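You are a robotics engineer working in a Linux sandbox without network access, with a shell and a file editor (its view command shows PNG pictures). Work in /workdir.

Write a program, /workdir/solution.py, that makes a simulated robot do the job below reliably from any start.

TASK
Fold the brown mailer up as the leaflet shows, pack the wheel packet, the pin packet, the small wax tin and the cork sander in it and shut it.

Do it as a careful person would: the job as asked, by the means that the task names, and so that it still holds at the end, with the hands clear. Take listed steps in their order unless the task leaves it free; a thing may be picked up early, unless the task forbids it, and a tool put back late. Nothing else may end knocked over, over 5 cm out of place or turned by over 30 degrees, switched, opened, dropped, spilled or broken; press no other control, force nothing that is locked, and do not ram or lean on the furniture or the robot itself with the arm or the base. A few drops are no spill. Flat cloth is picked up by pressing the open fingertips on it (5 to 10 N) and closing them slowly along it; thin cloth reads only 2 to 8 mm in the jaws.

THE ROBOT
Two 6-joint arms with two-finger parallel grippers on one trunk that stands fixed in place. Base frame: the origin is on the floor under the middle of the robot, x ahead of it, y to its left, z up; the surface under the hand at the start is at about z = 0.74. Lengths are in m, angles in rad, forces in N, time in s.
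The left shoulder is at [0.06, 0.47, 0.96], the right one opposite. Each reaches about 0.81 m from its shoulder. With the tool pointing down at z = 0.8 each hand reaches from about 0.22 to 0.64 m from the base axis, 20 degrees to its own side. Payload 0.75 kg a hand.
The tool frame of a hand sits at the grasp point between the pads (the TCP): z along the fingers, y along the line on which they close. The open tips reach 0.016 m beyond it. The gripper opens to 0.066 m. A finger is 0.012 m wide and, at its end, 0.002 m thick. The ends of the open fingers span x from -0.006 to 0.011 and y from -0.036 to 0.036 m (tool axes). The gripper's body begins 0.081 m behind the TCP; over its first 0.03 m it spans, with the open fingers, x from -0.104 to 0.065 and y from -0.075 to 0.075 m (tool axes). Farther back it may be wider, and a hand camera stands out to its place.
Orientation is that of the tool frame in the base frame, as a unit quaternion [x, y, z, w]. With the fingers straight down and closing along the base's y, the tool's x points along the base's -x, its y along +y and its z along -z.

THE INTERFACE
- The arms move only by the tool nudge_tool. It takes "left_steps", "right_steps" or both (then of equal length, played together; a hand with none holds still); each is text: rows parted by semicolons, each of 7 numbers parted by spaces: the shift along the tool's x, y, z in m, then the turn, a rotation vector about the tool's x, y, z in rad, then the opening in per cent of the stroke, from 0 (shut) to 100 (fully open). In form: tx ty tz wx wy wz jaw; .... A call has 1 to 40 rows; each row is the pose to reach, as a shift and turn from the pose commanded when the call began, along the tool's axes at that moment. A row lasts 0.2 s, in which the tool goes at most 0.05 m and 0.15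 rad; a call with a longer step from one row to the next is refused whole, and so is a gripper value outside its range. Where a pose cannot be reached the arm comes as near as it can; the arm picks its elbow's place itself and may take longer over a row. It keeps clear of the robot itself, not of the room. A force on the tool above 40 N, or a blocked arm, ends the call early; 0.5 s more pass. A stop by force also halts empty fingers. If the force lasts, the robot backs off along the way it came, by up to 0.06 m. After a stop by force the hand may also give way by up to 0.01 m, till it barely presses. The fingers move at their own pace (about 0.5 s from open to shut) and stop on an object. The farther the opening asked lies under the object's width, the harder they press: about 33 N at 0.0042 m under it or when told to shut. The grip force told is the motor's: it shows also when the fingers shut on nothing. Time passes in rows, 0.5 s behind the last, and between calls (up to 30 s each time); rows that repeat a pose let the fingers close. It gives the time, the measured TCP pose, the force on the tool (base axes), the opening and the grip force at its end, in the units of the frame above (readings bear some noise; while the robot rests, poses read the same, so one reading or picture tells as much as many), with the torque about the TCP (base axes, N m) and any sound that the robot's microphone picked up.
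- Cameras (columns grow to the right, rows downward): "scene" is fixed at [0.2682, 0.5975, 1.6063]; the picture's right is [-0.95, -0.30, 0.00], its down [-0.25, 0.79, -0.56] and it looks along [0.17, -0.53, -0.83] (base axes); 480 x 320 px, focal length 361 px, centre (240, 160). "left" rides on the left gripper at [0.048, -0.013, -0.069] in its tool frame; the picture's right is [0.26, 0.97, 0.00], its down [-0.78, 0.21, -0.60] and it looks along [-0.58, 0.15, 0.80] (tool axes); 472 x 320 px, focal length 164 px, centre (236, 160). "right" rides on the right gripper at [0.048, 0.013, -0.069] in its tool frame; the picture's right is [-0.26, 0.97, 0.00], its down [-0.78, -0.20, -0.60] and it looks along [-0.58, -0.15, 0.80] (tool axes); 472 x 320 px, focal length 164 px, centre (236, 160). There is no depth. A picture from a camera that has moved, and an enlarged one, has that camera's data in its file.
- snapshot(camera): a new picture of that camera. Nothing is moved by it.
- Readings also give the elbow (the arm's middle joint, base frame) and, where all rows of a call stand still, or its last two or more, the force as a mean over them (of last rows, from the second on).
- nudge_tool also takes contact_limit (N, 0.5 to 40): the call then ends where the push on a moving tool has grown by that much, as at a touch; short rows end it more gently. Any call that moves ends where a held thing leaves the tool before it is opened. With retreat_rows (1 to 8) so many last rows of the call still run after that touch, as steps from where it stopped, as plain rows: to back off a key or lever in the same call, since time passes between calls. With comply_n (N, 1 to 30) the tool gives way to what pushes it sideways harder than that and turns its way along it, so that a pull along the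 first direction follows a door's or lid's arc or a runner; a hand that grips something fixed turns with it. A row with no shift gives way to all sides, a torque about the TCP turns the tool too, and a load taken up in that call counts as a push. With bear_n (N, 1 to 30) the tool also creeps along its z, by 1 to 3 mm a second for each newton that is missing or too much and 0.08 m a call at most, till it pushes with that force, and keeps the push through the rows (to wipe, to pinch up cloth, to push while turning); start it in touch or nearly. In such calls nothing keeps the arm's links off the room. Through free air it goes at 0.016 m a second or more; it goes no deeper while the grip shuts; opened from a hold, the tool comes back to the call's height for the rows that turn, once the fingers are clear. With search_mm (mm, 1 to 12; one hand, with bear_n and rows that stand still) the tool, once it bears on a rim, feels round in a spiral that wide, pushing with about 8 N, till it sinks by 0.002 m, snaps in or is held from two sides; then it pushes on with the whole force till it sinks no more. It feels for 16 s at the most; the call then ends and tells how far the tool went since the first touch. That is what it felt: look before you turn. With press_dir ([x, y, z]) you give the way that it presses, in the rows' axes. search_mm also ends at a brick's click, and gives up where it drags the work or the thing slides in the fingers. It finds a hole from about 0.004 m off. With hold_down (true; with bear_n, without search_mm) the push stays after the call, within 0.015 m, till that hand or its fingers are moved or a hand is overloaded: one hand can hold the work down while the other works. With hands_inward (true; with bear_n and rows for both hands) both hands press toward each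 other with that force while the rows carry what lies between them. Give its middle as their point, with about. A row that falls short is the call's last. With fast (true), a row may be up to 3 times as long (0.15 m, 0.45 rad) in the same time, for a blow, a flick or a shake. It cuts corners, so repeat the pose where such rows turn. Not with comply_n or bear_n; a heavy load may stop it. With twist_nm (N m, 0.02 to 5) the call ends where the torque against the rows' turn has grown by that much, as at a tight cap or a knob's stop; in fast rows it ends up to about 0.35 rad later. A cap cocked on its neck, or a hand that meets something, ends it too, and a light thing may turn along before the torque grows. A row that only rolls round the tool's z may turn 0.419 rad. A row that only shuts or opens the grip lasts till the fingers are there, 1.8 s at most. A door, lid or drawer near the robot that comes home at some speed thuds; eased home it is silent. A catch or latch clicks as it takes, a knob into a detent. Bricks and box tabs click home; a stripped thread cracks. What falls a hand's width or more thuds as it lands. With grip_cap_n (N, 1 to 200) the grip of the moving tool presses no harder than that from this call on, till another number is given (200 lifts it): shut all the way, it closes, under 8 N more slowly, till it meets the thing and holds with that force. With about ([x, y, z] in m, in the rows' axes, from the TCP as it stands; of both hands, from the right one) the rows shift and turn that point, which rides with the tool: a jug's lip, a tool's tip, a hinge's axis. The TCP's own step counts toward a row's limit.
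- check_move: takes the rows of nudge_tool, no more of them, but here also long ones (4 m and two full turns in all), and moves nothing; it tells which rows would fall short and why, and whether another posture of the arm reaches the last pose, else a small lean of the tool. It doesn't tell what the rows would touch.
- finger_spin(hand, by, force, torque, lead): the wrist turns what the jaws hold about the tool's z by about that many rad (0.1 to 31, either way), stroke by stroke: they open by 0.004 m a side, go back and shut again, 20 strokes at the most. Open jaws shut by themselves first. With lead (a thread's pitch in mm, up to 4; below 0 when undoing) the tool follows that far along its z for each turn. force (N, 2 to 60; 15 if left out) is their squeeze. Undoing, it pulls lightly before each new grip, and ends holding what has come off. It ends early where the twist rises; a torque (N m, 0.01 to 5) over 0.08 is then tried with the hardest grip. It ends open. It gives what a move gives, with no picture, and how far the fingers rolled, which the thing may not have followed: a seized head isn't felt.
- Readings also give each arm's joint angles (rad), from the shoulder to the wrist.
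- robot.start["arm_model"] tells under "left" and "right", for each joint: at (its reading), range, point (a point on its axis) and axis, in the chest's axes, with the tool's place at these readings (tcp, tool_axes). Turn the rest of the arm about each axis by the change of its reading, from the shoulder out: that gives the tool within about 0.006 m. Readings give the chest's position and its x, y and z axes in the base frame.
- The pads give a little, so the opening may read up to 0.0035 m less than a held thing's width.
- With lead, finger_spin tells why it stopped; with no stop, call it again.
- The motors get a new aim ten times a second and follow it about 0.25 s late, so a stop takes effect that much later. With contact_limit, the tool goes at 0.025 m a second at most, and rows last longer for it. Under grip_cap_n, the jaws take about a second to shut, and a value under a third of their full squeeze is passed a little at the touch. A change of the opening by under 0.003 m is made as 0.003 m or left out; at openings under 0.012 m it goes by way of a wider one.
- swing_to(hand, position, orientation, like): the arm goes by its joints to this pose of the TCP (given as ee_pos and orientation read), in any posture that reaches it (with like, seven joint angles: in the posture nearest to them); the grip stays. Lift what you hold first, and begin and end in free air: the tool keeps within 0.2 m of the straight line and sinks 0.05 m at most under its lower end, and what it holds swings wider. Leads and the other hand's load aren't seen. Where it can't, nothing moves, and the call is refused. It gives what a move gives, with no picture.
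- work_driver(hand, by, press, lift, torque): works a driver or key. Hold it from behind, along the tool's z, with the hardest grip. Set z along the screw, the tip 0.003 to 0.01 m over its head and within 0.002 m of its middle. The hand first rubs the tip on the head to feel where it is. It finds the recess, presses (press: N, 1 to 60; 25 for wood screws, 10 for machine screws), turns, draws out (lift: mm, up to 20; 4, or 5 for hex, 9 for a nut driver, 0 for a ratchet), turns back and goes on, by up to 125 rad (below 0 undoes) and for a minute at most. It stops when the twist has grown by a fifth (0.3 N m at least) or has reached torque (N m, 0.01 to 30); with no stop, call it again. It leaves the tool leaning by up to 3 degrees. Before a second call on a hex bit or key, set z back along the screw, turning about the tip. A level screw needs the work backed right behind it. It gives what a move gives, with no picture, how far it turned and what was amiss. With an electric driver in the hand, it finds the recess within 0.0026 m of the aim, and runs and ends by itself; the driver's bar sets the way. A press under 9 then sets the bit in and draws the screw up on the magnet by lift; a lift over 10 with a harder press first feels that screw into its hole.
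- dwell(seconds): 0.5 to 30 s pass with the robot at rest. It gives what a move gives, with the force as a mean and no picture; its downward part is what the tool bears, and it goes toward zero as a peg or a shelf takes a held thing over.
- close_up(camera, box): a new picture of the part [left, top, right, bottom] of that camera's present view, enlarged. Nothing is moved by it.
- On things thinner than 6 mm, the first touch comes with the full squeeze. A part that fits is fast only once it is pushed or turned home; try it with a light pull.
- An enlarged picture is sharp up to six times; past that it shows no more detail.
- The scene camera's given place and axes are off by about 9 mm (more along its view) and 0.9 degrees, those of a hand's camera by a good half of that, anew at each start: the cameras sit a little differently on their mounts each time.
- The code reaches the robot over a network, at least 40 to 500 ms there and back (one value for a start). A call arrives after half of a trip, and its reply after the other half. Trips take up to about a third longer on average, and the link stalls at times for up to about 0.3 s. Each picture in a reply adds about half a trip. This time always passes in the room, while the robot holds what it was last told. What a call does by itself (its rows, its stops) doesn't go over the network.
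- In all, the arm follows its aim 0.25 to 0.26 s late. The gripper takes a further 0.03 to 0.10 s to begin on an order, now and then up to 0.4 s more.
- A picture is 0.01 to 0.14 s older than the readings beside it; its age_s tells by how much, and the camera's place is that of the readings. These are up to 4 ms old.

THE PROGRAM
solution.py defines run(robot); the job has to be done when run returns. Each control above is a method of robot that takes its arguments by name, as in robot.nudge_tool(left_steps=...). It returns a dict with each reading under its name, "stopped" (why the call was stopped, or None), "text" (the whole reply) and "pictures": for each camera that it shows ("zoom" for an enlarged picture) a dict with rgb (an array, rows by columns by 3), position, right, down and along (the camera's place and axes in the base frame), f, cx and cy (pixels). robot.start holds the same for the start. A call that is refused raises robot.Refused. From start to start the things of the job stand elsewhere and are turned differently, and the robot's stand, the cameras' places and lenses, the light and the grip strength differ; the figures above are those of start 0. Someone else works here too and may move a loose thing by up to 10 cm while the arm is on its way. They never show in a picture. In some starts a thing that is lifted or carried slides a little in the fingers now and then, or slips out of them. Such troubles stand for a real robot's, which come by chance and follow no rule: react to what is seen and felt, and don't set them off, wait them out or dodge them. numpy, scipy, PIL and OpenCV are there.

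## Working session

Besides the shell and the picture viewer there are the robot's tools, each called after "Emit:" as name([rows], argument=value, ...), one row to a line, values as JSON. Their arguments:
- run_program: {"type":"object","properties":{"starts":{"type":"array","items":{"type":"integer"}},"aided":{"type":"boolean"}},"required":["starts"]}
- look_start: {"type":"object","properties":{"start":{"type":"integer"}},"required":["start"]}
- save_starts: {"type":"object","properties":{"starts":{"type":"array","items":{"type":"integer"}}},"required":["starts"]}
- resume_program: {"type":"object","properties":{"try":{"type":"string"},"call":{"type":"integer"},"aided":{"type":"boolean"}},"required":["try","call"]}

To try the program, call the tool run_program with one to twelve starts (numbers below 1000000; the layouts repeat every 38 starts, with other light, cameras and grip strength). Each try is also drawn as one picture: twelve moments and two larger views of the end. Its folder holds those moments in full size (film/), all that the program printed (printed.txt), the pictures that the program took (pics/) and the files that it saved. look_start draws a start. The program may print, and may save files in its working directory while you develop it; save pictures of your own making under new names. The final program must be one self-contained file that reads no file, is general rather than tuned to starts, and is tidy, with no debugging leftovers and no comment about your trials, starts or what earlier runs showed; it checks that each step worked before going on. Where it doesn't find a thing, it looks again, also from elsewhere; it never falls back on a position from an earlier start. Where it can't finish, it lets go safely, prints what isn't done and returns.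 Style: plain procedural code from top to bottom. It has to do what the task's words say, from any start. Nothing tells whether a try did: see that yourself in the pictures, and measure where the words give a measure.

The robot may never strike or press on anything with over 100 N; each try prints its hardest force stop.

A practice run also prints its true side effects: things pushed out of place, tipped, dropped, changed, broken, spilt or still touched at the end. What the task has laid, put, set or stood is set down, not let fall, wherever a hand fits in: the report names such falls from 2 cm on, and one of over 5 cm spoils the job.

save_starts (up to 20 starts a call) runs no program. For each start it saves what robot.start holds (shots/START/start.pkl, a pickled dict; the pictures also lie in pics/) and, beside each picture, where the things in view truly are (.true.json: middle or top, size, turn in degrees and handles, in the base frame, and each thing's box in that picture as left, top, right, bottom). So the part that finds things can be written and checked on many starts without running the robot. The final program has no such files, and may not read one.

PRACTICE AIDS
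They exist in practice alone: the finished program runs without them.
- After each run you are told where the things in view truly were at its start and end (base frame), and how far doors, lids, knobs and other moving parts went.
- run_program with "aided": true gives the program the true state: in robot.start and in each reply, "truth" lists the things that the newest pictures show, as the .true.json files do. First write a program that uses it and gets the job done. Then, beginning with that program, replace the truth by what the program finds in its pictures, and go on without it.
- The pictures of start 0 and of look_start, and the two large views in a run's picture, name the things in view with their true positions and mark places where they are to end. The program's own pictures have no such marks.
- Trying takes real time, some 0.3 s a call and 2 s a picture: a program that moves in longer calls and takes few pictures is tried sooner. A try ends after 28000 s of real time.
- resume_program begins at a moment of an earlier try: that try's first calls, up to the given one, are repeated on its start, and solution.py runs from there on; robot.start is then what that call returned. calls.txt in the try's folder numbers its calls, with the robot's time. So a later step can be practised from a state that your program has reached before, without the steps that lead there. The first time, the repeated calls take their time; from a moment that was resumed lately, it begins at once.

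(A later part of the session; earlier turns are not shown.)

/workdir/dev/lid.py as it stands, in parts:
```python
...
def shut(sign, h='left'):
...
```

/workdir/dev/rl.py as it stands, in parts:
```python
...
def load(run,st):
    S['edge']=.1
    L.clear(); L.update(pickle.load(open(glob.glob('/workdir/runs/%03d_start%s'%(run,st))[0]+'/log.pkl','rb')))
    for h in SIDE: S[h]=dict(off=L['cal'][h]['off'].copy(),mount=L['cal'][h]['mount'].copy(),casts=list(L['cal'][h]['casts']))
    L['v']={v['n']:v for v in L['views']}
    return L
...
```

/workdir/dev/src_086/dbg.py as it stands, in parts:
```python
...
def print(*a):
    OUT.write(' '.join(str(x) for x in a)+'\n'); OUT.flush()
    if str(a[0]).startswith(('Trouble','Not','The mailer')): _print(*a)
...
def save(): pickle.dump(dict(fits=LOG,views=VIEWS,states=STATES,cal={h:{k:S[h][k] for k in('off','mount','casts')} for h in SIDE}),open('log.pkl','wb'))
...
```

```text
truly, at the end (base frame, m): brown mailer left wall top middle [0.405, 0.321, 0.799], turned to 92.5 degrees (shut 90.0, open 0.0); brown mailer left outer wall middle [0.404, 0.324, 0.771], turned to 89.5 degrees (shut 90.0, open 0.0); brown mailer left inner wall middle [0.405, 0.317, 0.771], turned to 86.8 degrees (shut 90.0, open 0.0); goods board middle [0.425, -0.054, 0.748], turned -86.0 degrees; brown mailer lid middle [0.41, 0.231, 0.797], turned to 91.4 degrees (shut 90.0, open 0.0); brown mailer front wall middle [0.353, 0.227, 0.77], turned to 89.3 degrees (shut 90.0, open 0.0); brown mailer back wall middle [0.465, 0.234, 0.771], turned to 91.0 degrees (shut 90.0, open 0.0)
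truly, parts that move: brown mailer left back ear turns from 90 (shut) to 0 (open) degrees: 0 at the start, -54.8 to 144.9 on the way, 89.5 at the end; brown mailer left outer wall turns from 90 (shut) to 0 (open) degrees: -0 at the start, -0.1 to 90.5 on the way, 89.5 at the end; brown mailer left wall top turns from 90 (shut) to 0 (open) degrees: 0 at the start, -0.3 to 95.1 on the way, 92.5 at the end; brown mailer back wall turns from 90 (shut) to 0 (open) degrees: -0 at the start, -0 to 154 on the way, 91 at the end; brown mailer left lid wing turns from 90 (shut) to 0 (open) degrees: 0 at the start, -0.2 to 155.1 on the way, 90.7 at the end; brown mailer left inner wall turns from 90 (shut) to 0 (open) degrees: 0 at the start, 0 to 110.4 on the way, 86.8 at the end; brown mailer lid turns from 90 (shut) to 0 (open) degrees: -0 at the start, -11.7 to 91.5 on the way, 91.4 at the end; brown mailer left front ear turns from 90 (shut) to 0 (open) degrees: -0 at the start, -56.6 to 147.7 on the way, 89.5 at the end
The mailer is folded, packed and shut.

start 1004: the program ran to its end; ended at 2384 s after 1240 calls; force stops 0; side effects: none; picture: runs/086_start1004/film.png
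truly, at the start (base frame, m): brown mailer middle [0.341, 0.218, 0.741], turned -107.0 degrees; wheel packet middle [0.399, -0.135, 0.765], turned 178.0 degrees; brown mailer inside top [0.345, 0.217, 0.743], turned -107.0 degrees; pin packet middle [0.396, -0.063, 0.765], turned -169.0 degrees; small wax tin middle [0.493, -0.129, 0.765], turned 94.0 degrees; cork sander middle [0.488, -0.057, 0.765], turned 172.0 degrees; brown mailer left back ear middle [0.455, 0.304, 0.741], turned to 0.0 degrees (shut 90.0, open 0.0); brown mailer left lid wing middle [0.534, 0.268, 0.741], turned to 0.0 degrees (shut 90.0, open 0.0); brown mailer left outer wall middle [0.376, 0.335, 0.741], turned to -0.0 degrees (shut 90.0, open 0.0); brown mailer left wall top middle [0.385, 0.366, 0.741], turned to 0.0 degrees (shut 90.0, open 0.0); goods board middle [0.445, -0.098, 0.748], turned 94.0 degrees; brown mailer left inner wall middle [0.395, 0.397, 0.741], turned to 0.0 degrees (shut 90.0, open 0.0); brown mailer back wall middle [0.423, 0.193, 0.741], turned to -0.0 degrees (shut 90.0, open 0.0); brown mailer lid middle [0.504, 0.169, 0.741], turned to -0.0 degrees (shut 90.0, open 0.0); brown mailer right inner wall middle [0.288, 0.039, 0.741], turned to 0.0 degrees (shut 90.0, open 0.0); brown mailer left front ear middle [0.293, 0.352, 0.741], turned to -0.0 degrees (shut 90.0, open 0.0)
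truly, at the end (base frame, m): brown mailer left wall top middle [0.405, 0.312, 0.799], turned to 92.9 degrees (shut 90.0, open 0.0); goods board middle [0.445, -0.098, 0.748], turned 94.0 degrees; brown mailer left outer wall middle [0.405, 0.315, 0.771], turned to 89.5 degrees (shut 90.0, open 0.0); brown mailer left inner wall middle [0.405, 0.308, 0.771], turned to 86.4 degrees (shut 90.0, open 0.0); brown mailer left lid wing middle [0.406, 0.304, 0.776], turned to 90.1 degrees (shut 90.0, open 0.0); brown mailer lid middle [0.412, 0.222, 0.797], turned to 91.5 degrees (shut 90.0, open 0.0); brown mailer front wall middle [0.355, 0.218, 0.77], turned to 89.3 degrees (shut 90.0, open 0.0); brown mailer tuck flap middle [0.358, 0.218, 0.769], turned to 88.1 degrees (shut 90.0, open 0.0); brown mailer back wall middle [0.467, 0.226, 0.771], turned to 91.0 degrees (shut 90.0, open 0.0)
truly, parts that move: brown mailer left back ear turns from 90 (shut) to 0 (open) degrees: 0 at the start, -55.4 to 148.9 on the way, 89.5 at the end; brown mailer left lid wing turns from 90 (shut) to 0 (open) degrees: 0 at the start, 0 to 155.8 on the way, 90.1 at the end; brown mailer left outer wall turns from 90 (shut) to 0 (open) degrees: -0 at the start, -0.2 to 90.4 on the way, 89.5 at the end; brown mailer left wall top turns from 90 (shut) to 0 (open) degrees: 0 at the start, -0.1 to 98.5 on the way, 92.9 at the end; brown mailer left inner wall turns from 90 (shut) to 0 (open) degrees: 0 at the start, 0 to 109.9 on the way, 86.4 at the end; brown mailer back wall turns from 90 (shut) to 0 (open) degrees: -0 at the start, -0 to 154 on the way, 91 at the end; brown mailer lid turns from 90 (shut) to 0 (open) degrees: -0 at the start, -10.5 to 91.5 on the way, 91.5 at the end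; brown mailer right inner wall turns from 90 (shut) to 0 (open) degrees: 0 at the start, 0 to 110.5 on the way, 84.4 at the end
Trouble: the right hand felt nothing where the mailer should be
The mailer is folded, packed and shut.

start 1005: the program ran to its end; ended at 2163 s after 1139 calls; force stops 0; side effects: none; picture: runs/086_start1005/film.png
truly, at the start (base frame, m): brown mailer middle [0.288, 0.194, 0.741], turned -106.0 degrees; wheel packet middle [0.457, -0.198, 0.765], turned -80.0 degrees; brown mailer inside top [0.292, 0.193, 0.743], turned -106.0 degrees; pin packet middle [0.387, -0.215, 0.765], turned -67.0 degrees; small wax tin middle [0.432, -0.107, 0.765], turned -164.0 degrees; cork sander middle [0.363, -0.127, 0.765], turned -86.0 degrees; brown mailer right back ear middle [0.338, 0.06, 0.741], turned to 0.0 degrees (shut 90.0, open 0.0); brown mailer back wall middle [0.371, 0.17, 0.741], turned to -0.0 degrees (shut 90.0, open 0.0); brown mailer right outer wall middle [0.255, 0.076, 0.741], turned to -0.0 degrees (shut 90.0, open 0.0); brown mailer right lid wing middle [0.424, 0.048, 0.741], turned to 0.0 degrees (shut 90.0, open 0.0); brown mailer right wall top middle [0.246, 0.045, 0.741], turned to 0.0 degrees (shut 90.0, open 0.0); brown mailer lid middle [0.451, 0.147, 0.741], turned to -0.0 degrees (shut 90.0, open 0.0); goods board middle [0.412, -0.161, 0.748], turned -164.0 degrees; brown mailer right inner wall middle [0.237, 0.014, 0.741], turned to 0.0 degrees (shut 90.0, open 0.0); brown mailer right front ear middle [0.176, 0.106, 0.741], turned to -0.0 degrees (shut 90.0, open 0.0); brown mailer front wall middle [0.206, 0.217, 0.741], turned to 0.0 degrees (shut 90.0, open 0.0)
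truly, at the end (base frame, m): goods board middle [0.412, -0.161, 0.748], turned -164.0 degrees; brown mailer left wall top middle [0.401, 0.32, 0.799], turned to 93.0 degrees (shut 90.0, open 0.0); brown mailer left inner wall middle [0.401, 0.316, 0.771], turned to 86.3 degrees (shut 90.0, open 0.0); brown mailer lid middle [0.41, 0.23, 0.797], turned to 91.5 degrees (shut 90.0, open 0.0); brown mailer front wall middle [0.353, 0.225, 0.77], turned to 89.3 degrees (shut 90.0, open 0.0); brown mailer tuck flap middle [0.356, 0.225, 0.769], turned to 88.1 degrees (shut 90.0, open 0.0); brown mailer back wall middle [0.465, 0.236, 0.771], turned to 91.0 degrees (shut 90.0, open 0.0)
truly, parts that move: brown mailer right back ear turns from 90 (shut) to 0 (open) degrees: 0 at the start, -22.5 to 155.5 on the way, 89.5 at the end; brown mailer back wall turns from 90 (shut) to 0 (open) degrees: -0 at the start, -0.1 to 153.8 on the way, 91 at the end; brown mailer right outer wall turns from 90 (shut) to 0 (open) degrees: -0 at the start, -3.3 to 90.4 on the way, 89.5 at the end; brown mailer right lid wing turns from 90 (shut) to 0 (open) degrees: 0 at the start, 0 to 155.8 on the way, 89.7 at the end; brown mailer right wall top turns from 90 (shut) to 0 (open) degrees: 0 at the start, -0.4 to 98.7 on the way, 93.4 at the end; brown mailer lid turns from 90 (shut) to 0 (open) degrees: -0 at the start, -11.9 to 91.5 on the way, 91.5 at the end; brown mailer right inner wall turns from 90 (shut) to 0 (open) degrees: 0 at the start, 0 to 110.3 on the way, 85.9 at the end; brown mailer right front ear turns from 90 (shut) to 0 (open) degrees: -0 at the start, -56.4 to 119 on the way, 89.5 at the end
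The mailer is folded, packed and shut.

start 1006: the program ran to its end; ended at 2277 s after 1137 calls; force stops 0; side effects: none; picture: runs/086_start1006/film.png
truly, at the start (base frame, m): brown mailer middle [0.321, 0.231, 0.741], turned -85.0 degrees; wheel packet middle [0.478, -0.147, 0.765], turned -35.0 degrees; brown mailer inside top [0.325, 0.231, 0.743], turned -85.0 degrees; pin packet middle [0.441, -0.209, 0.765], turned -22.0 degrees; small wax tin middle [0.396, -0.101, 0.765], turned -119.0 degrees; cork sander middle [0.361, -0.164, 0.765], turned -41.0 degrees; brown mailer back wall middle [0.407, 0.238, 0.741], turned to -0.0 degrees (shut 90.0, open 0.0); brown mailer right back ear middle [0.415, 0.123, 0.741], turned to 0.0 degrees (shut 90.0, open 0.0); brown mailer right outer wall middle [0.331, 0.109, 0.741], turned to -0.0 degrees (shut 90.0, open 0.0); brown mailer right wall top middle [0.334, 0.077, 0.741], turned to 0.0 degrees (shut 90.0, open 0.0); brown mailer lid middle [0.49, 0.245, 0.741], turned to -0.0 degrees (shut 90.0, open 0.0); brown mailer front wall middle [0.236, 0.224, 0.741], turned to 0.0 degrees (shut 90.0, open 0.0); brown mailer right lid wing middle [0.5, 0.142, 0.741], turned to 0.0 degrees (shut 90.0, open 0.0); brown mailer right front ear middle [0.247, 0.11, 0.741], turned to -0.0 degrees (shut 90.0, open 0.0); brown mailer right inner wall middle [0.337, 0.045, 0.741], turned to 0.0 degrees (shut 90.0, open 0.0); brown mailer left back ear middle [0.396, 0.352, 0.741], turned to 0.0 degrees (shut 90.0, open 0.0)
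truly, at the end (base frame, m): goods board middle [0.419, -0.153, 0.748], turned -119.0 degrees; brown mailer left wall top middle [0.403, 0.309, 0.799], turned to 92.5 degrees (shut 90.0, open 0.0); brown mailer left outer wall middle [0.403, 0.312, 0.771], turned to 89.5 degrees (shut 90.0, open 0.0); brown mailer left lid wing middle [0.405, 0.301, 0.776], turned to 90.0 degrees (shut 90.0, open 0.0); brown mailer lid middle [0.413, 0.219, 0.797], turned to 91.5 degrees (shut 90.0, open 0.0); brown mailer front wall middle [0.356, 0.213, 0.77], turned to 89.3 degrees (shut 90.0, open 0.0); brown mailer back wall middle [0.468, 0.225, 0.771], turned to 90.9 degrees (shut 90.0, open 0.0)
truly, parts that move: brown mailer back wall turns from 90 (shut) to 0 (open) degrees: -0 at the start, -0.1 to 154.5 on the way, 90.9 at the end; brown mailer right back ear turns from 90 (shut) to 0 (open) degrees: 0 at the start, -24.3 to 155.1 on the way, 89.5 at the end; brown mailer right outer wall turns from 90 (shut) to 0 (open) degrees: -0 at the start, -4.4 to 90.4 on the way, 89.5 at the end; brown mailer right wall top turns from 90 (shut) to 0 (open) degrees: 0 at the start, -0.5 to 99.3 on the way, 94 at the end; brown mailer lid turns from 90 (shut) to 0 (open) degrees: -0 at the start, -10.1 to 91.5 on the way, 91.5 at the end; brown mailer front wall turns from 90 (shut) to 0 (open) degrees: 0 at the start, -0.2 to 154.8 on the way, 89.3 at the end; brown mailer right lid wing turns from 90 (shut) to 0 (open) degrees: 0 at the start, 0 to 157.5 on the way, 90.1 at the end; brown mailer right front ear turns from 90 (shut) to 0 (open) degrees: -0 at the start, -26 to 123.1 on the way, 89.5 at the end
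Trouble: the fingers missed the card
The mailer is folded, packed and shut.

start 1007: the program ran to its end; ended at 2165 s after 1126 calls; force stops 0; side effects: none; picture: runs/086_start1007/film.png
truly, at the start (base frame, m): brown mailer middle [0.332, 0.237, 0.741], turned -80.0 degrees; wheel packet middle [0.335, -0.148, 0.765], turned 161.0 degrees; brown mailer inside top [0.336, 0.238, 0.743], turned -80.0 degrees; pin packet middle [0.353, -0.078, 0.765], turned 174.0 degrees; small wax tin middle [0.426, -0.17, 0.765], turned 77.0 degrees; cork sander middle [0.443, -0.099, 0.765], turned 155.0 degrees; brown mailer back wall middle [0.417, 0.252, 0.741], turned to -0.0 degrees (shut 90.0, open 0.0); brown mailer right outer wall middle [0.354, 0.117, 0.741], turned to -0.0 degrees (shut 90.0, open 0.0); brown mailer right back ear middle [0.435, 0.139, 0.741], turned to 0.0 degrees (shut 90.0, open 0.0); brown mailer right wall top middle [0.359, 0.085, 0.741], turned to 0.0 degrees (shut 90.0, open 0.0); brown mailer front wall middle [0.248, 0.222, 0.741], turned to 0.0 degrees (shut 90.0, open 0.0); goods board middle [0.389, -0.126, 0.748], turned 77.0 degrees; brown mailer right front ear middle [0.269, 0.11, 0.741], turned to -0.0 degrees (shut 90.0, open 0.0); brown mailer right inner wall middle [0.365, 0.053, 0.741], turned to 0.0 degrees (shut 90.0, open 0.0); brown mailer lid middle [0.499, 0.267, 0.741], turned to -0.0 degrees (shut 90.0, open 0.0); brown mailer right lid wing middle [0.518, 0.165, 0.741], turned to 0.0 degrees (shut 90.0, open 0.0)
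truly, at the end (base frame, m): goods board middle [0.389, -0.126, 0.748], turned 77.0 degrees; brown mailer left wall top middle [0.406, 0.325, 0.8], turned to 87.8 degrees (shut 90.0, open 0.0); brown mailer left outer wall middle [0.406, 0.329, 0.771], turned to 89.5 degrees (shut 90.0, open 0.0); brown mailer left inner wall middle [0.406, 0.321, 0.771], turned to 91.5 degrees (shut 90.0, open 0.0); brown mailer left lid wing middle [0.407, 0.317, 0.776], turned to 89.9 degrees (shut 90.0, open 0.0); brown mailer lid middle [0.413, 0.235, 0.797], turned to 91.4 degrees (shut 90.0, open 0.0); brown mailer front wall middle [0.355, 0.231, 0.77], turned to 89.3 degrees (shut 90.0, open 0.0); brown mailer back wall middle [0.468, 0.239, 0.771], turned to 91.0 degrees (shut 90.0, open 0.0)
truly, parts that move: brown mailer back wall turns from 90 (shut) to 0 (open) degrees: -0 at the start, -0.2 to 153.8 on the way, 91 at the end; brown mailer right outer wall turns from 90 (shut) to 0 (open) degrees: -0 at the start, -4.9 to 90.4 on the way, 89.5 at the end; brown mailer right back ear turns from 90 (shut) to 0 (open) degrees: 0 at the start, -22.7 to 159.9 on the way, 89.5 at the end; brown mailer right wall top turns from 90 (shut) to 0 (open) degrees: 0 at the start, -0.5 to 99.4 on the way, 88.3 at the end; brown mailer front wall turns from 90 (shut) to 0 (open) degrees: 0 at the start, -0.1 to 155.7 on the way, 89.3 at the end; brown mailer right front ear turns from 90 (shut) to 0 (open) degrees: -0 at the start, -55.6 to 121.1 on the way, 89.5 at the end; brown mailer right inner wall turns from 90 (shut) to 0 (open) degrees: 0 at the start, -0.1 to 104.4 on the way, 91 at the end; brown mailer lid turns from 90 (shut) to 0 (open) degrees: -0 at the start,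 -10.7 to 91.5 on the way, 91.4 at the end
The mailer is folded, packed and shut.

start 1008: the program ran to its end; ended at 2189 s after 1201 calls; force stops 0; side effects: none; picture: runs/086_start1008/film.png
truly, at the start (base frame, m): brown mailer middle [0.307, 0.186, 0.741], turned -121.0 degrees; wheel packet middle [0.339, -0.192, 0.765], turned 122.0 degrees; brown mailer inside top [0.31, 0.184, 0.743], turned -121.0 degrees; pin packet middle [0.397, -0.149, 0.765], turned 135.0 degrees; small wax tin middle [0.397, -0.266, 0.765], turned 38.0 degrees; cork sander middle [0.453, -0.222, 0.765], turned 116.0 degrees; brown mailer back wall middle [0.38, 0.142, 0.741], turned to -0.0 degrees (shut 90.0, open 0.0); brown mailer right back ear middle [0.321, 0.044, 0.741], turned to 0.0 degrees (shut 90.0, open 0.0); brown mailer right outer wall middle [0.244, 0.08, 0.741], turned to -0.0 degrees (shut 90.0, open 0.0); brown mailer lid middle [0.453, 0.1, 0.741], turned to -0.0 degrees (shut 90.0, open 0.0); brown mailer right wall top middle [0.228, 0.052, 0.741], turned to 0.0 degrees (shut 90.0, open 0.0); brown mailer right lid wing middle [0.401, 0.01, 0.741], turned to 0.0 degrees (shut 90.0, open 0.0); brown mailer right inner wall middle [0.212, 0.025, 0.741], turned to 0.0 degrees (shut 90.0, open 0.0); brown mailer front wall middle [0.233, 0.229, 0.741], turned to 0.0 degrees (shut 90.0, open 0.0); brown mailer left back ear middle [0.438, 0.242, 0.741], turned to 0.0 degrees (shut 90.0, open 0.0); brown mailer left outer wall middle [0.369, 0.291, 0.741], turned to -0.0 degrees (shut 90.0, open 0.0)
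truly, at the end (base frame, m): goods board middle [0.395, -0.209, 0.748], turned 38.0 degrees; brown mailer left wall top middle [0.405, 0.316, 0.799], turned to 93.1 degrees (shut 90.0, open 0.0); brown mailer left outer wall middle [0.405, 0.32, 0.771], turned to 89.5 degrees (shut 90.0, open 0.0); brown mailer left inner wall middle [0.406, 0.312, 0.771], turned to 86.1 degrees (shut 90.0, open 0.0); brown mailer lid middle [0.417, 0.227, 0.797], turned to 91.5 degrees (shut 90.0, open 0.0); brown mailer front wall middle [0.36, 0.22, 0.77], turned to 89.3 degrees (shut 90.0, open 0.0); brown mailer back wall middle [0.472, 0.234, 0.771], turned to 91.0 degrees (shut 90.0, open 0.0)
truly, parts that move: brown mailer back wall turns from 90 (shut) to 0 (open) degrees: -0 at the start, -0 to 152.5 on the way, 91 at the end; brown mailer right back ear turns from 90 (shut) to 0 (open) degrees: 0 at the start, -19.5 to 163.4 on the way, 89.5 at the end; brown mailer right outer wall turns from 90 (shut) to 0 (open) degrees: -0 at the start, -2.8 to 90.4 on the way, 89.5 at the end; brown mailer lid turns from 90 (shut) to 0 (open) degrees: -0 at the start, -11.7 to 91.5 on the way, 91.5 at the end; brown mailer right wall top turns from 90 (shut) to 0 (open) degrees: 0 at the start, -0.5 to 99 on the way, 94.8 at the end; brown mailer right lid wing turns from 90 (shut) to 0 (open) degrees: 0 at the start, 0 to 154.2 on the way, 89.3 at the end; brown mailer right inner wall turns from 90 (shut) to 0 (open) degrees: 0 at the start, 0 to 106.5 on the way, 84.5 at the end; brown mailer front wall turns from 90 (shut) to 0 (open) degrees: 0 at the start, 0 to 156.1 on the way, 89.3 at the end
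The mailer is folded, packed and shut.

start 1009: the program ran to its end; ended at 2336 s after 1135 calls; force stops 0; side effects: none; picture: runs/086_start1009/film.png
truly, at the start (base frame, m): brown mailer middle [0.399, 0.163, 0.741], turned -70.0 degrees; wheel packet middle [0.419, -0.241, 0.765], turned -84.0 degrees; brown mailer inside top [0.403, 0.165, 0.743], turned -70.0 degrees; pin packet middle [0.349, -0.254, 0.765], turned -71.0 degrees; small wax tin middle [0.4, -0.149, 0.765], turned -168.0 degrees; cork sander middle [0.33, -0.164, 0.765], turned -90.0 degrees; brown mailer right front ear middle [0.359, 0.027, 0.741], turned to -0.0 degrees (shut 90.0, open 0.0); brown mailer front wall middle [0.319, 0.135, 0.741], turned to 0.0 degrees (shut 90.0, open 0.0); goods board middle [0.376, -0.201, 0.748], turned -168.0 degrees; brown mailer right outer wall middle [0.441, 0.048, 0.741], turned to -0.0 degrees (shut 90.0, open 0.0); brown mailer right wall top middle [0.452, 0.018, 0.741], turned to 0.0 degrees (shut 90.0, open 0.0); brown mailer right inner wall middle [0.462, -0.012, 0.741], turned to 0.0 degrees (shut 90.0, open 0.0); brown mailer right back ear middle [0.517, 0.084, 0.741], turned to 0.0 degrees (shut 90.0, open 0.0); brown mailer left front ear middle [0.281, 0.243, 0.741], turned to -0.0 degrees (shut 90.0, open 0.0); brown mailer back wall middle [0.48, 0.193, 0.741], turned to -0.0 degrees (shut 90.0, open 0.0); brown mailer left outer wall middle [0.358, 0.279, 0.741], turned to -0.0 degrees (shut 90.0, open 0.0)
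truly, at the end (base frame, m): goods board middle [0.376, -0.201, 0.748], turned -168.0 degrees; brown mailer left wall top middle [0.384, 0.323, 0.799], turned to 92.0 degrees (shut 90.0, open 0.0); brown mailer left outer wall middle [0.384, 0.326, 0.771], turned to 89.5 degrees (shut 90.0, open 0.0); brown mailer left inner wall middle [0.385, 0.319, 0.771], turned to 87.3 degrees (shut 90.0, open 0.0); brown mailer lid middle [0.398, 0.234, 0.797], turned to 91.4 degrees (shut 90.0, open 0.0); brown mailer front wall middle [0.341, 0.225, 0.77], turned to 89.3 degrees (shut 90.0, open 0.0); brown mailer back wall middle [0.453, 0.242, 0.771], turned to 91.0 degrees (shut 90.0, open 0.0)
truly, parts that move: brown mailer right front ear turns from 90 (shut) to 0 (open) degrees: -0 at the start, -57.4 to 119.6 on the way, 89.5 at the end; brown mailer front wall turns from 90 (shut) to 0 (open) degrees: 0 at the start, 0 to 156.3 on the way, 89.3 at the end; brown mailer right outer wall turns from 90 (shut) to 0 (open) degrees: -0 at the start, -3.1 to 90.4 on the way, 89.6 at the end; brown mailer right wall top turns from 90 (shut) to 0 (open) degrees: 0 at the start, -0.4 to 99.3 on the way, 94.6 at the end; brown mailer right inner wall turns from 90 (shut) to 0 (open) degrees: 0 at the start, 0 to 111.5 on the way, 84.7 at the end; brown mailer right back ear turns from 90 (shut) to 0 (open) degrees: 0 at the start, -22.7 to 159.6 on the way, 89.5 at the end; brown mailer left front ear turns from 90 (shut) to 0 (open) degrees: -0 at the start, -56.6 to 149.7 on the way, 89.5 at the end; brown mailer back wall turns from 90 (shut) to 0 (open) degrees: -0 at the start, -0.3 to 153.8 on the way, 91 at the end
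The mailer is folded, packed and shut.

start 1010: the program ran to its end; ended at 2044 s after 1095 calls; force stops 0; side effects: none; picture: runs/086_start1010/film.png
truly, at the start (base frame, m): brown mailer middle [0.406, 0.216, 0.741], turned -93.0 degrees; wheel packet middle [0.517, -0.18, 0.765], turned -59.0 degrees; brown mailer inside top [0.41, 0.215, 0.743], turned -93.0 degrees; pin packet middle [0.458, -0.221, 0.765], turned -46.0 degrees; small wax tin middle [0.46, -0.105, 0.765], turned -143.0 degrees; cork sander middle [0.403, -0.148, 0.765], turned -65.0 degrees; brown mailer right outer wall middle [0.398, 0.093, 0.741], turned to -0.0 degrees (shut 90.0, open 0.0); brown mailer right front ear middle [0.315, 0.106, 0.741], turned to -0.0 degrees (shut 90.0, open 0.0); brown mailer front wall middle [0.32, 0.221, 0.741], turned to 0.0 degrees (shut 90.0, open 0.0); brown mailer right wall top middle [0.396, 0.061, 0.741], turned to 0.0 degrees (shut 90.0, open 0.0); brown mailer right back ear middle [0.483, 0.096, 0.741], turned to 0.0 degrees (shut 90.0, open 0.0); brown mailer back wall middle [0.491, 0.211, 0.741], turned to -0.0 degrees (shut 90.0, open 0.0); brown mailer right inner wall middle [0.395, 0.029, 0.741], turned to 0.0 degrees (shut 90.0, open 0.0); goods board middle [0.461, -0.162, 0.748], turned -143.0 degrees; brown mailer left outer wall middle [0.413, 0.338, 0.741], turned to -0.0 degrees (shut 90.0, open 0.0); brown mailer left front ear middle [0.328, 0.335, 0.741], turned to -0.0 degrees (shut 90.0, open 0.0)
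truly, at the end (base frame, m): goods board middle [0.461, -0.162, 0.748], turned -143.0 degrees; brown mailer left wall top middle [0.408, 0.317, 0.799], turned to 92.6 degrees (shut 90.0, open 0.0); brown mailer left outer wall middle [0.408, 0.32, 0.771], turned to 89.5 degrees (shut 90.0, open 0.0); brown mailer left inner wall middle [0.408, 0.313, 0.771], turned to 86.7 degrees (shut 90.0, open 0.0); brown mailer lid middle [0.411, 0.226, 0.797], turned to 91.4 degrees (shut 90.0, open 0.0); brown mailer front wall middle [0.354, 0.225, 0.77], turned to 89.3 degrees (shut 90.0, open 0.0); brown mailer back wall middle [0.466, 0.228, 0.771], turned to 91.0 degrees (shut 90.0, open 0.0)
truly, parts that move: brown mailer right outer wall turns from 90 (shut) to 0 (open) degrees: -0 at the start, -2.4 to 90.4 on the way, 89.5 at the end; brown mailer right front ear turns from 90 (shut) to 0 (open) degrees: -0 at the start, -26.4 to 120.9 on the way, 89.5 at the end; brown mailer front wall turns from 90 (shut) to 0 (open) degrees: 0 at the start, 0 to 155.2 on the way, 89.3 at the end; brown mailer right wall top turns from 90 (shut) to 0 (open) degrees: 0 at the start, -0.6 to 99.2 on the way, 94.4 at the end; brown mailer right back ear turns from 90 (shut) to 0 (open) degrees: 0 at the start, -23.7 to 158.2 on the way, 89.5 at the end; brown mailer back wall turns from 90 (shut) to 0 (open) degrees: -0 at the start, -0.1 to 154.3 on the way, 91 at the end; brown mailer right inner wall turns from 90 (shut) to 0 (open) degrees: 0 at the start, 0 to 110.6 on the way, 84.8 at the end; brown mailer left outer wall turns from 90 (shut) to 0 (open) degrees: -0 at the start, -0 to 90.4 on the way, 89.5 at the end
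The mailer is folded, packed and shut.

start 1011: the program ran to its end; ended at 2219 s after 1192 calls; force stops 0; side effects: none; picture: runs/086_start1011/film.png
truly, at the start (base frame, m): brown mailer middle [0.276, 0.128, 0.741], turned -97.0 degrees; wheel packet middle [0.372, -0.165, 0.765], turned -5.0 degrees; brown mailer inside top [0.28, 0.128, 0.743], turned -97.0 degrees; pin packet middle [0.371, -0.237, 0.765], turned 8.0 degrees; small wax tin middle [0.278, -0.166, 0.765], turned -89.0 degrees; cork sander middle [0.279, -0.238, 0.765], turned -11.0 degrees; goods board middle [0.325, -0.2, 0.748], turned -89.0 degrees; brown mailer right outer wall middle [0.26, 0.007, 0.741], turned to -0.0 degrees (shut 90.0, open 0.0); brown mailer right back ear middle [0.345, 0.003, 0.741], turned to 0.0 degrees (shut 90.0, open 0.0); brown mailer right wall top middle [0.256, -0.026, 0.741], turned to 0.0 degrees (shut 90.0, open 0.0); brown mailer back wall middle [0.361, 0.117, 0.741], turned to -0.0 degrees (shut 90.0, open 0.0); brown mailer right inner wall middle [0.252, -0.057, 0.741], turned to 0.0 degrees (shut 90.0, open 0.0); brown mailer right front ear middle [0.178, 0.025, 0.741], turned to -0.0 degrees (shut 90.0, open 0.0); brown mailer front wall middle [0.191, 0.139, 0.741], turned to 0.0 degrees (shut 90.0, open 0.0); brown mailer right lid wing middle [0.432, 0.004, 0.741], turned to 0.0 degrees (shut 90.0, open 0.0); brown mailer lid middle [0.444, 0.106, 0.741], turned to -0.0 degrees (shut 90.0, open 0.0)
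truly, at the end (base frame, m): goods board middle [0.325, -0.2, 0.748], turned -89.0 degrees; brown mailer left wall top middle [0.41, 0.318, 0.799], turned to 92.9 degrees (shut 90.0, open 0.0); brown mailer left outer wall middle [0.41, 0.321, 0.771], turned to 89.5 degrees (shut 90.0, open 0.0); brown mailer left inner wall middle [0.41, 0.314, 0.771], turned to 86.4 degrees (shut 90.0, open 0.0); brown mailer left lid wing middle [0.412, 0.31, 0.776], turned to 90.2 degrees (shut 90.0, open 0.0); brown mailer lid middle [0.42, 0.228, 0.797], turned to 91.5 degrees (shut 90.0, open 0.0); brown mailer front wall middle [0.363, 0.222, 0.77], turned to 89.3 degrees (shut 90.0, open 0.0); brown mailer back wall middle [0.475, 0.234, 0.771], turned to 91.0 degrees (shut 90.0, open 0.0)
truly, parts that move: brown mailer right outer wall turns from 90 (shut) to 0 (open) degrees: -0 at the start, -2.6 to 90.4 on the way, 89.6 at the end; brown mailer right back ear turns from 90 (shut) to 0 (open) degrees: 0 at the start, -21.8 to 158.8 on the way, 89.5 at the end; brown mailer right wall top turns from 90 (shut) to 0 (open) degrees: 0 at the start, -0.5 to 98.6 on the way, 94.8 at the end; brown mailer back wall turns from 90 (shut) to 0 (open) degrees: -0 at the start, -0.2 to 153.6 on the way, 91 at the end; brown mailer right inner wall turns from 90 (shut) to 0 (open) degrees: 0 at the start, 0 to 110.9 on the way, 84.5 at the end; brown mailer right front ear turns from 90 (shut) to 0 (open) degrees: -0 at the start, -56.4 to 119.1 on the way, 89.5 at the end; brown mailer front wall turns from 90 (shut) to 0 (open) degrees: 0 at the start, 0 to 155.9 on the way, 89.3 at the end; brown mailer right lid wing turns from 90 (shut) to 0 (open) degrees: 0 at the start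, 0 to 151.4 on the way, 89.4 at the end
The mailer is folded, packed and shut.
```

```bash
cd /workdir; ls runs/086_start1000 runs/086_start1000/pics | head -20; ls runs/086_start1000/pics | tail -6; ls runs/086_start1000/pics/*.png | wc -l; tail -5 runs/086_start1000/calls.txt
```

```text
runs/086_start1000:
calls.txt
film
film.png
pics
printed.txt
solution.py

runs/086_start1000/pics:
000_left.json
000_left.png
000_right.json
000_right.png
000_scene.json
000_scene.png
009_left.json
009_left.png
014_left.json
014_left.png
018_left.json
981_left.json
981_left.png
996_left.json
996_left.png
999_left.json
999_left.png
177
1100 2101.5 s dwell
1101 2101.6 s snapshot
1102 2104.0 s swing_to
1103 2106.3 s nudge_tool
1104 2107.2 s swing_to
```

```bash
cd /workdir && cat > dev/ends.py <<'EOF'
"""ends.py RUN [from to]: per start, the last straight-down look into the packed box and the last picture of the shut box -> /tmp/v.png"""
import sys,glob,json,re,numpy as np
from PIL import Image,ImageDraw
ds=sorted(glob.glob('/workdir/runs/%03d_start*'%int(sys.argv[1])))
if len(sys.argv)>2: ds=ds[int(sys.argv[2]):int(sys.argv[3])]
def crop(f,X,half):
    j=json.load(open(f[:-3]+'json')); d=np.array(X)-j['position']; z=d@j['along']
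    x,y=j['cx']+j['f']*(d@j['right'])/z,j['cy']+j['f']*(d@j['down'])/z; r=j['f']*half/z
    return Image.open(f).convert('RGB').crop((int(x-r),int(y-r),int(x+r),int(y+r))).resize((210,210),Image.LANCZOS)
S=Image.new('RGB',(210*6,210*((len(ds)+2)//3)))
for i,d in enumerate(ds):
    n=lambda f:int(re.search(r'(\d+)_\w+\.png',f)[1])
    P=sorted(glob.glob(d+'/pics/*_left.png'),key=n); last_r=max(map(n,glob.glob(d+'/pics/*_right.png')))
    def aimed(f):
        j=json.load(open(f[:-3]+'json')); return np.linalg.norm(np.array(j['position'])-[.40,.36,.75])<.265 and j['position'][2]>.92
    c=[f for f in P if n(f)>last_r and aimed(f)]
    c=[f for f in c if n(f)<n(c[0])+14]
    a=crop(c[0],[.39,.34,.76],.12); b=crop(P[-2],[.40,.23,.78],.14)
    for k,im in enumerate((a,b)):
        ImageDraw.Draw(im).text((3,3),d.split('start')[1],fill='yellow'); S.paste(im,((i%3*2+k)*210,i//3*210))
S.save('/tmp/v.png')
EOF
cat runs/086_start1000/pics/999_left.json | head -c 400; python3 dev/ends.py 86
```

```text
{"position": [0.4437, 0.458, 1.0262], "right": [-0.9703, -0.0827, 0.2273], "down": [-0.1299, 0.971, -0.2009], "along": [-0.2041, -0.2244, -0.9528], "f": 163.7, "cx": 236.0, "cy": 160.0, "age_s": 0.098}
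```

View /tmp/v.png

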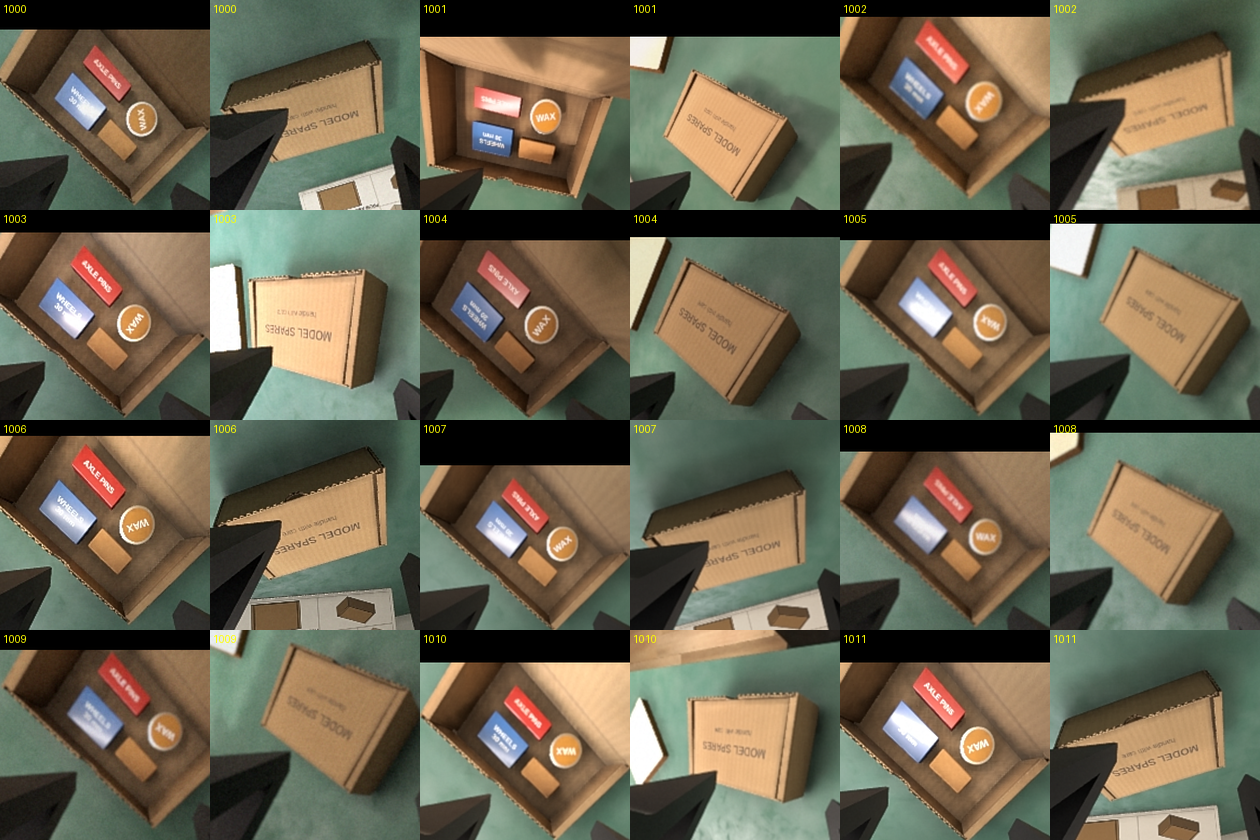

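```bash
cd /workdir && cat > dev/seq.py <<'EOF'
"""seq.py RUN: order of the program's pictures while packing: R/L runs, lower case when taken close over a thing"""
import sys,glob,json,re,numpy as np,itertools
for d in sorted(glob.glob('/workdir/runs/%03d_start*'%int(sys.argv[1]))):
    n=lambda f:int(re.search(r'(\d+)_\w+\.json',f)[1])
    P=sorted([f for f in glob.glob(d+'/pics/*.json') if 'scene' not in f and 'true' not in f and n(f)>100],key=n)
    R=[n(f) for f in P if 'right' in f]; s=''
    for f in P:
        if R[0]<=n(f)<=R[-1]+45:
            c='R' if 'right' in f else 'L'; s+=c.lower() if json.load(open(f))['position'][2]<0.915 else c
    print(d.split('start')[1],R[0],R[-1],' '.join(k+str(len(list(g))) for k,g in itertools.groupby(s)),'|',open(d+'/printed.txt').read().strip().replace('\n',' / ').replace('The mailer is folded, packed and shut.','done'))
EOF
python3 dev/seq.py 86; grep -ci 'thud\|left the' runs/086_start1000/calls.txt
```

```text
1000 651 911 R7 r2 L3 l2 L5 R7 r2 L3 l2 L5 R7 r2 L3 l2 L5 R7 r2 L3 l2 L4 | done
1001 673 931 R7 r2 L3 l2 L5 R7 r2 L3 l2 L5 R7 r2 L3 l2 L5 R7 r2 L3 l2 L4 | done
1002 667 945 R7 r2 L3 l2 L5 R7 r2 L3 l1 L5 l2 L5 R7 r2 L3 l2 L5 R7 r2 L3 l2 L3 | done
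1003 682 938 R7 r2 L3 l2 L5 R7 r2 L3 l2 L5 R7 r2 L3 l2 L5 R7 r2 L3 l2 L3 | done
1004 778 1034 R7 r2 L3 l2 L5 R7 r2 L3 l2 L5 R7 r2 L3 l2 L5 R7 r2 L3 l2 L3 | Trouble: the right hand felt nothing where the mailer should be / done
1005 680 938 R7 r2 L3 l2 L5 R7 r2 L3 l2 L5 R7 r2 L3 l2 L5 R7 r2 L3 l2 L3 | done
1006 689 947 R7 r2 L3 l2 L5 R7 r2 L3 l2 L5 R7 r2 L3 l2 L5 R7 r2 L3 l2 L3 | Trouble: the fingers missed the card / done
1007 668 927 R7 r2 L3 l2 L5 R7 r2 L3 l2 L5 R7 r2 L3 l2 L5 R7 r2 L3 l2 L3 | done
1008 733 990 R7 r2 L3 l2 L5 R7 r2 L3 l2 L5 R7 r2 L3 l2 L5 R7 r2 L3 l2 L3 | done
1009 671 929 R7 r2 L3 l2 L5 R7 r2 L3 l2 L5 R7 r2 L3 l2 L5 R7 r2 L3 l2 L3 | done
1010 638 896 R7 r2 L3 l2 L5 R7 r2 L3 l2 L5 R7 r2 L3 l2 L5 R7 r2 L3 l2 L3 | done
1011 700 983 R7 r2 L3 l2 L5 R7 r2 L3 l1 L5 l2 L5 R7 r2 L3 l2 L5 R7 r2 L3 l2 L3 | done
0
```

Emit:
run_program(starts=[1012,1013,1014,1015,1016,1017,1018,1019,1020,1021,1022,1023])

```text
start 1012: the program ran to its end; ended at 2504 s after 1214 calls; force stops 0; side effects: none; picture: runs/087_start1012/film.png
truly, at the start (base frame, m): brown mailer middle [0.345, 0.179, 0.741], turned -66.0 degrees; wheel packet middle [0.423, -0.156, 0.765], turned -6.0 degrees; brown mailer inside top [0.349, 0.18, 0.743], turned -66.0 degrees; pin packet middle [0.421, -0.228, 0.765], turned 7.0 degrees; small wax tin middle [0.329, -0.156, 0.765], turned -90.0 degrees; cork sander middle [0.329, -0.228, 0.765], turned -12.0 degrees; goods board middle [0.375, -0.19, 0.748], turned -90.0 degrees; brown mailer right outer wall middle [0.395, 0.066, 0.741], turned to -0.0 degrees (shut 90.0, open 0.0); brown mailer right back ear middle [0.469, 0.108, 0.741], turned to 0.0 degrees (shut 90.0, open 0.0); brown mailer back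 wall middle [0.423, 0.213, 0.741], turned to -0.0 degrees (shut 90.0, open 0.0); brown mailer right wall top middle [0.408, 0.037, 0.741], turned to 0.0 degrees (shut 90.0, open 0.0); brown mailer right front ear middle [0.315, 0.039, 0.741], turned to -0.0 degrees (shut 90.0, open 0.0); brown mailer front wall middle [0.267, 0.144, 0.741], turned to 0.0 degrees (shut 90.0, open 0.0); brown mailer right inner wall middle [0.421, 0.008, 0.741], turned to 0.0 degrees (shut 90.0, open 0.0); brown mailer right lid wing middle [0.543, 0.153, 0.741], turned to 0.0 degrees (shut 90.0, open 0.0); brown mailer lid middle [0.5, 0.247, 0.741], turned to -0.0 degrees (shut 90.0, open 0.0)
truly, at the end (base frame, m): goods board middle [0.375, -0.19, 0.748], turned -90.0 degrees; brown mailer left wall top middle [0.4, 0.316, 0.799], turned to 93.1 degrees (shut 90.0, open 0.0); brown mailer left outer wall middle [0.4, 0.319, 0.771], turned to 89.5 degrees (shut 90.0, open 0.0); brown mailer left inner wall middle [0.4, 0.312, 0.771], turned to 86.2 degrees (shut 90.0, open 0.0); brown mailer left lid wing middle [0.401, 0.307, 0.776], turned to 91.9 degrees (shut 90.0, open 0.0); brown mailer lid middle [0.408, 0.226, 0.797], turned to 91.5 degrees (shut 90.0, open 0.0); brown mailer front wall middle [0.351, 0.221, 0.77], turned to 89.3 degrees (shut 90.0, open 0.0); brown mailer back wall middle [0.464, 0.231, 0.771], turned to 91.0 degrees (shut 90.0, open 0.0)
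truly, parts that move: brown mailer right outer wall turns from 90 (shut) to 0 (open) degrees: -0 at the start, -3.5 to 90.4 on the way, 89.6 at the end; brown mailer right back ear turns from 90 (shut) to 0 (open) degrees: 0 at the start, -21.4 to 172 on the way, 89.5 at the end; brown mailer back wall turns from 90 (shut) to 0 (open) degrees: -0 at the start, -0.1 to 153.1 on the way, 91 at the end; brown mailer right wall top turns from 90 (shut) to 0 (open) degrees: 0 at the start, -0.6 to 99.2 on the way, 94.5 at the end; brown mailer right front ear turns from 90 (shut) to 0 (open) degrees: -0 at the start, -56.5 to 114.6 on the way, 89.5 at the end; brown mailer front wall turns from 90 (shut) to 0 (open) degrees: 0 at the start, 0 to 156 on the way, 89.3 at the end; brown mailer right inner wall turns from 90 (shut) to 0 (open) degrees: 0 at the start, -0.6 to 111.7 on the way, 84.7 at the end; brown mailer right lid wing turns from 90 (shut) to 0 (open) degrees: 0 at the start, 0 to 153.4 on the way, 91.5 at the end
The mailer is folded, packed and shut.

start 1013: the program ran to its end; ended at 2159 s after 1113 calls; force stops 0; side effects: none; picture: runs/087_start1013/film.png
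truly, at the start (base frame, m): brown mailer middle [0.348, 0.163, 0.741], turned -100.0 degrees; wheel packet middle [0.423, -0.106, 0.765], turned -6.0 degrees; brown mailer inside top [0.351, 0.163, 0.743], turned -100.0 degrees; pin packet middle [0.421, -0.178, 0.765], turned 7.0 degrees; small wax tin middle [0.329, -0.106, 0.765], turned -90.0 degrees; cork sander middle [0.329, -0.178, 0.765], turned -12.0 degrees; goods board middle [0.375, -0.14, 0.748], turned -90.0 degrees; brown mailer right inner wall middle [0.315, -0.02, 0.741], turned to 0.0 degrees (shut 90.0, open 0.0); brown mailer right wall top middle [0.321, 0.011, 0.741], turned to 0.0 degrees (shut 90.0, open 0.0); brown mailer right front ear middle [0.245, 0.065, 0.741], turned to -0.0 degrees (shut 90.0, open 0.0); brown mailer right outer wall middle [0.326, 0.043, 0.741], turned to -0.0 degrees (shut 90.0, open 0.0); brown mailer front wall middle [0.264, 0.178, 0.741], turned to 0.0 degrees (shut 90.0, open 0.0); brown mailer right back ear middle [0.41, 0.036, 0.741], turned to 0.0 degrees (shut 90.0, open 0.0); brown mailer back wall middle [0.432, 0.149, 0.741], turned to -0.0 degrees (shut 90.0, open 0.0); brown mailer right lid wing middle [0.497, 0.032, 0.741], turned to 0.0 degrees (shut 90.0, open 0.0); brown mailer left front ear middle [0.285, 0.291, 0.741], turned to -0.0 degrees (shut 90.0, open 0.0)
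truly, at the end (base frame, m): goods board middle [0.375, -0.14, 0.748], turned -90.0 degrees; brown mailer left wall top middle [0.404, 0.311, 0.799], turned to 92.8 degrees (shut 90.0, open 0.0); brown mailer left outer wall middle [0.404, 0.314, 0.771], turned to 89.5 degrees (shut 90.0, open 0.0); brown mailer left inner wall middle [0.404, 0.307, 0.771], turned to 86.5 degrees (shut 90.0, open 0.0); brown mailer left lid wing middle [0.405, 0.303, 0.776], turned to 89.3 degrees (shut 90.0, open 0.0); brown mailer lid middle [0.412, 0.221, 0.797], turned to 91.5 degrees (shut 90.0, open 0.0); brown mailer front wall middle [0.355, 0.216, 0.77], turned to 89.3 degrees (shut 90.0, open 0.0); brown mailer back wall middle [0.468, 0.226, 0.771], turned to 91.0 degrees (shut 90.0, open 0.0)
truly, parts that move: brown mailer right inner wall turns from 90 (shut) to 0 (open) degrees: 0 at the start, 0 to 110.9 on the way, 85.2 at the end; brown mailer right wall top turns from 90 (shut) to 0 (open) degrees: 0 at the start, -0.5 to 99.3 on the way, 94.1 at the end; brown mailer right front ear turns from 90 (shut) to 0 (open) degrees: -0 at the start, -56.4 to 117.8 on the way, 89.5 at the end; brown mailer right outer wall turns from 90 (shut) to 0 (open) degrees: -0 at the start, -2.4 to 90.4 on the way, 89.5 at the end; brown mailer front wall turns from 90 (shut) to 0 (open) degrees: 0 at the start, 0 to 155.9 on the way, 89.3 at the end; brown mailer right back ear turns from 90 (shut) to 0 (open) degrees: 0 at the start, -23.5 to 157.2 on the way, 89.5 at the end; brown mailer back wall turns from 90 (shut) to 0 (open) degrees: -0 at the start, -0 to 154.3 on the way, 91 at the end; brown mailer right lid wing turns from 90 (shut) to 0 (open) degrees: 0 at the start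, 0 to 154.9 on the way, 89.7 at the end
The mailer is folded, packed and shut.

start 1014: the program ran to its end; ended at 2299 s after 1204 calls; force stops 0; side effects: none; picture: runs/087_start1014/film.png
truly, at the start (base frame, m): brown mailer middle [0.45, 0.256, 0.741], turned -56.0 degrees; wheel packet middle [0.519, -0.014, 0.765], turned -3.0 degrees; brown mailer inside top [0.453, 0.258, 0.743], turned -56.0 degrees; pin packet middle [0.521, -0.086, 0.765], turned 10.0 degrees; small wax tin middle [0.425, -0.019, 0.765], turned -87.0 degrees; cork sander middle [0.429, -0.091, 0.765], turned -9.0 degrees; brown mailer left outer wall middle [0.382, 0.358, 0.741], turned to -0.0 degrees (shut 90.0, open 0.0); brown mailer back wall middle [0.521, 0.304, 0.741], turned to -0.0 degrees (shut 90.0, open 0.0); brown mailer front wall middle [0.379, 0.209, 0.741], turned to 0.0 degrees (shut 90.0, open 0.0); brown mailer left wall top middle [0.364, 0.385, 0.741], turned to 0.0 degrees (shut 90.0, open 0.0); brown mailer left back ear middle [0.456, 0.398, 0.741], turned to 0.0 degrees (shut 90.0, open 0.0); brown mailer left front ear middle [0.316, 0.305, 0.741], turned to -0.0 degrees (shut 90.0, open 0.0); brown mailer left inner wall middle [0.346, 0.412, 0.741], turned to 0.0 degrees (shut 90.0, open 0.0); goods board middle [0.473, -0.05, 0.748], turned -87.0 degrees; brown mailer right outer wall middle [0.518, 0.154, 0.741], turned to -0.0 degrees (shut 90.0, open 0.0); brown mailer lid middle [0.591, 0.35, 0.741], turned to -0.0 degrees (shut 90.0, open 0.0)
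truly, at the end (base frame, m): brown mailer left wall top middle [0.411, 0.315, 0.799], turned to 92.8 degrees (shut 90.0, open 0.0); brown mailer left outer wall middle [0.41, 0.319, 0.771], turned to 89.5 degrees (shut 90.0, open 0.0); brown mailer left inner wall middle [0.411, 0.311, 0.771], turned to 86.5 degrees (shut 90.0, open 0.0); goods board middle [0.473, -0.05, 0.748], turned -87.0 degrees; brown mailer lid middle [0.416, 0.225, 0.797], turned to 91.5 degrees (shut 90.0, open 0.0); brown mailer front wall middle [0.359, 0.222, 0.77], turned to 89.3 degrees (shut 90.0, open 0.0); brown mailer back wall middle [0.471, 0.228, 0.771], turned to 90.9 degrees (shut 90.0, open 0.0)
truly, parts that move: brown mailer left outer wall turns from 90 (shut) to 0 (open) degrees: -0 at the start, -1.1 to 90.4 on the way, 89.5 at the end; brown mailer back wall turns from 90 (shut) to 0 (open) degrees: -0 at the start, -0.9 to 154.1 on the way, 90.9 at the end; brown mailer front wall turns from 90 (shut) to 0 (open) degrees: 0 at the start, -0.2 to 155.1 on the way, 89.3 at the end; brown mailer left wall top turns from 90 (shut) to 0 (open) degrees: 0 at the start, -0.3 to 98.7 on the way, 92.8 at the end; brown mailer left back ear turns from 90 (shut) to 0 (open) degrees: 0 at the start, -55.7 to 148.9 on the way, 89.5 at the end; brown mailer left front ear turns from 90 (shut) to 0 (open) degrees: -0 at the start, -55.4 to 149.8 on the way, 89.5 at the end; brown mailer left inner wall turns from 90 (shut) to 0 (open) degrees: 0 at the start, 0 to 109 on the way, 86.5 at the end; brown mailer right outer wall turns from 90 (shut) to 0 (open) degrees: -0 at the start, -2.4 to 90.4 on the way, 89.5 at the end
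The mailer is folded, packed and shut.

start 1015: the program ran to its end; ended at 1545 s after 737 calls; force stops 1, the hardest at 40 N; side effects: none; picture: runs/087_start1015/film.png
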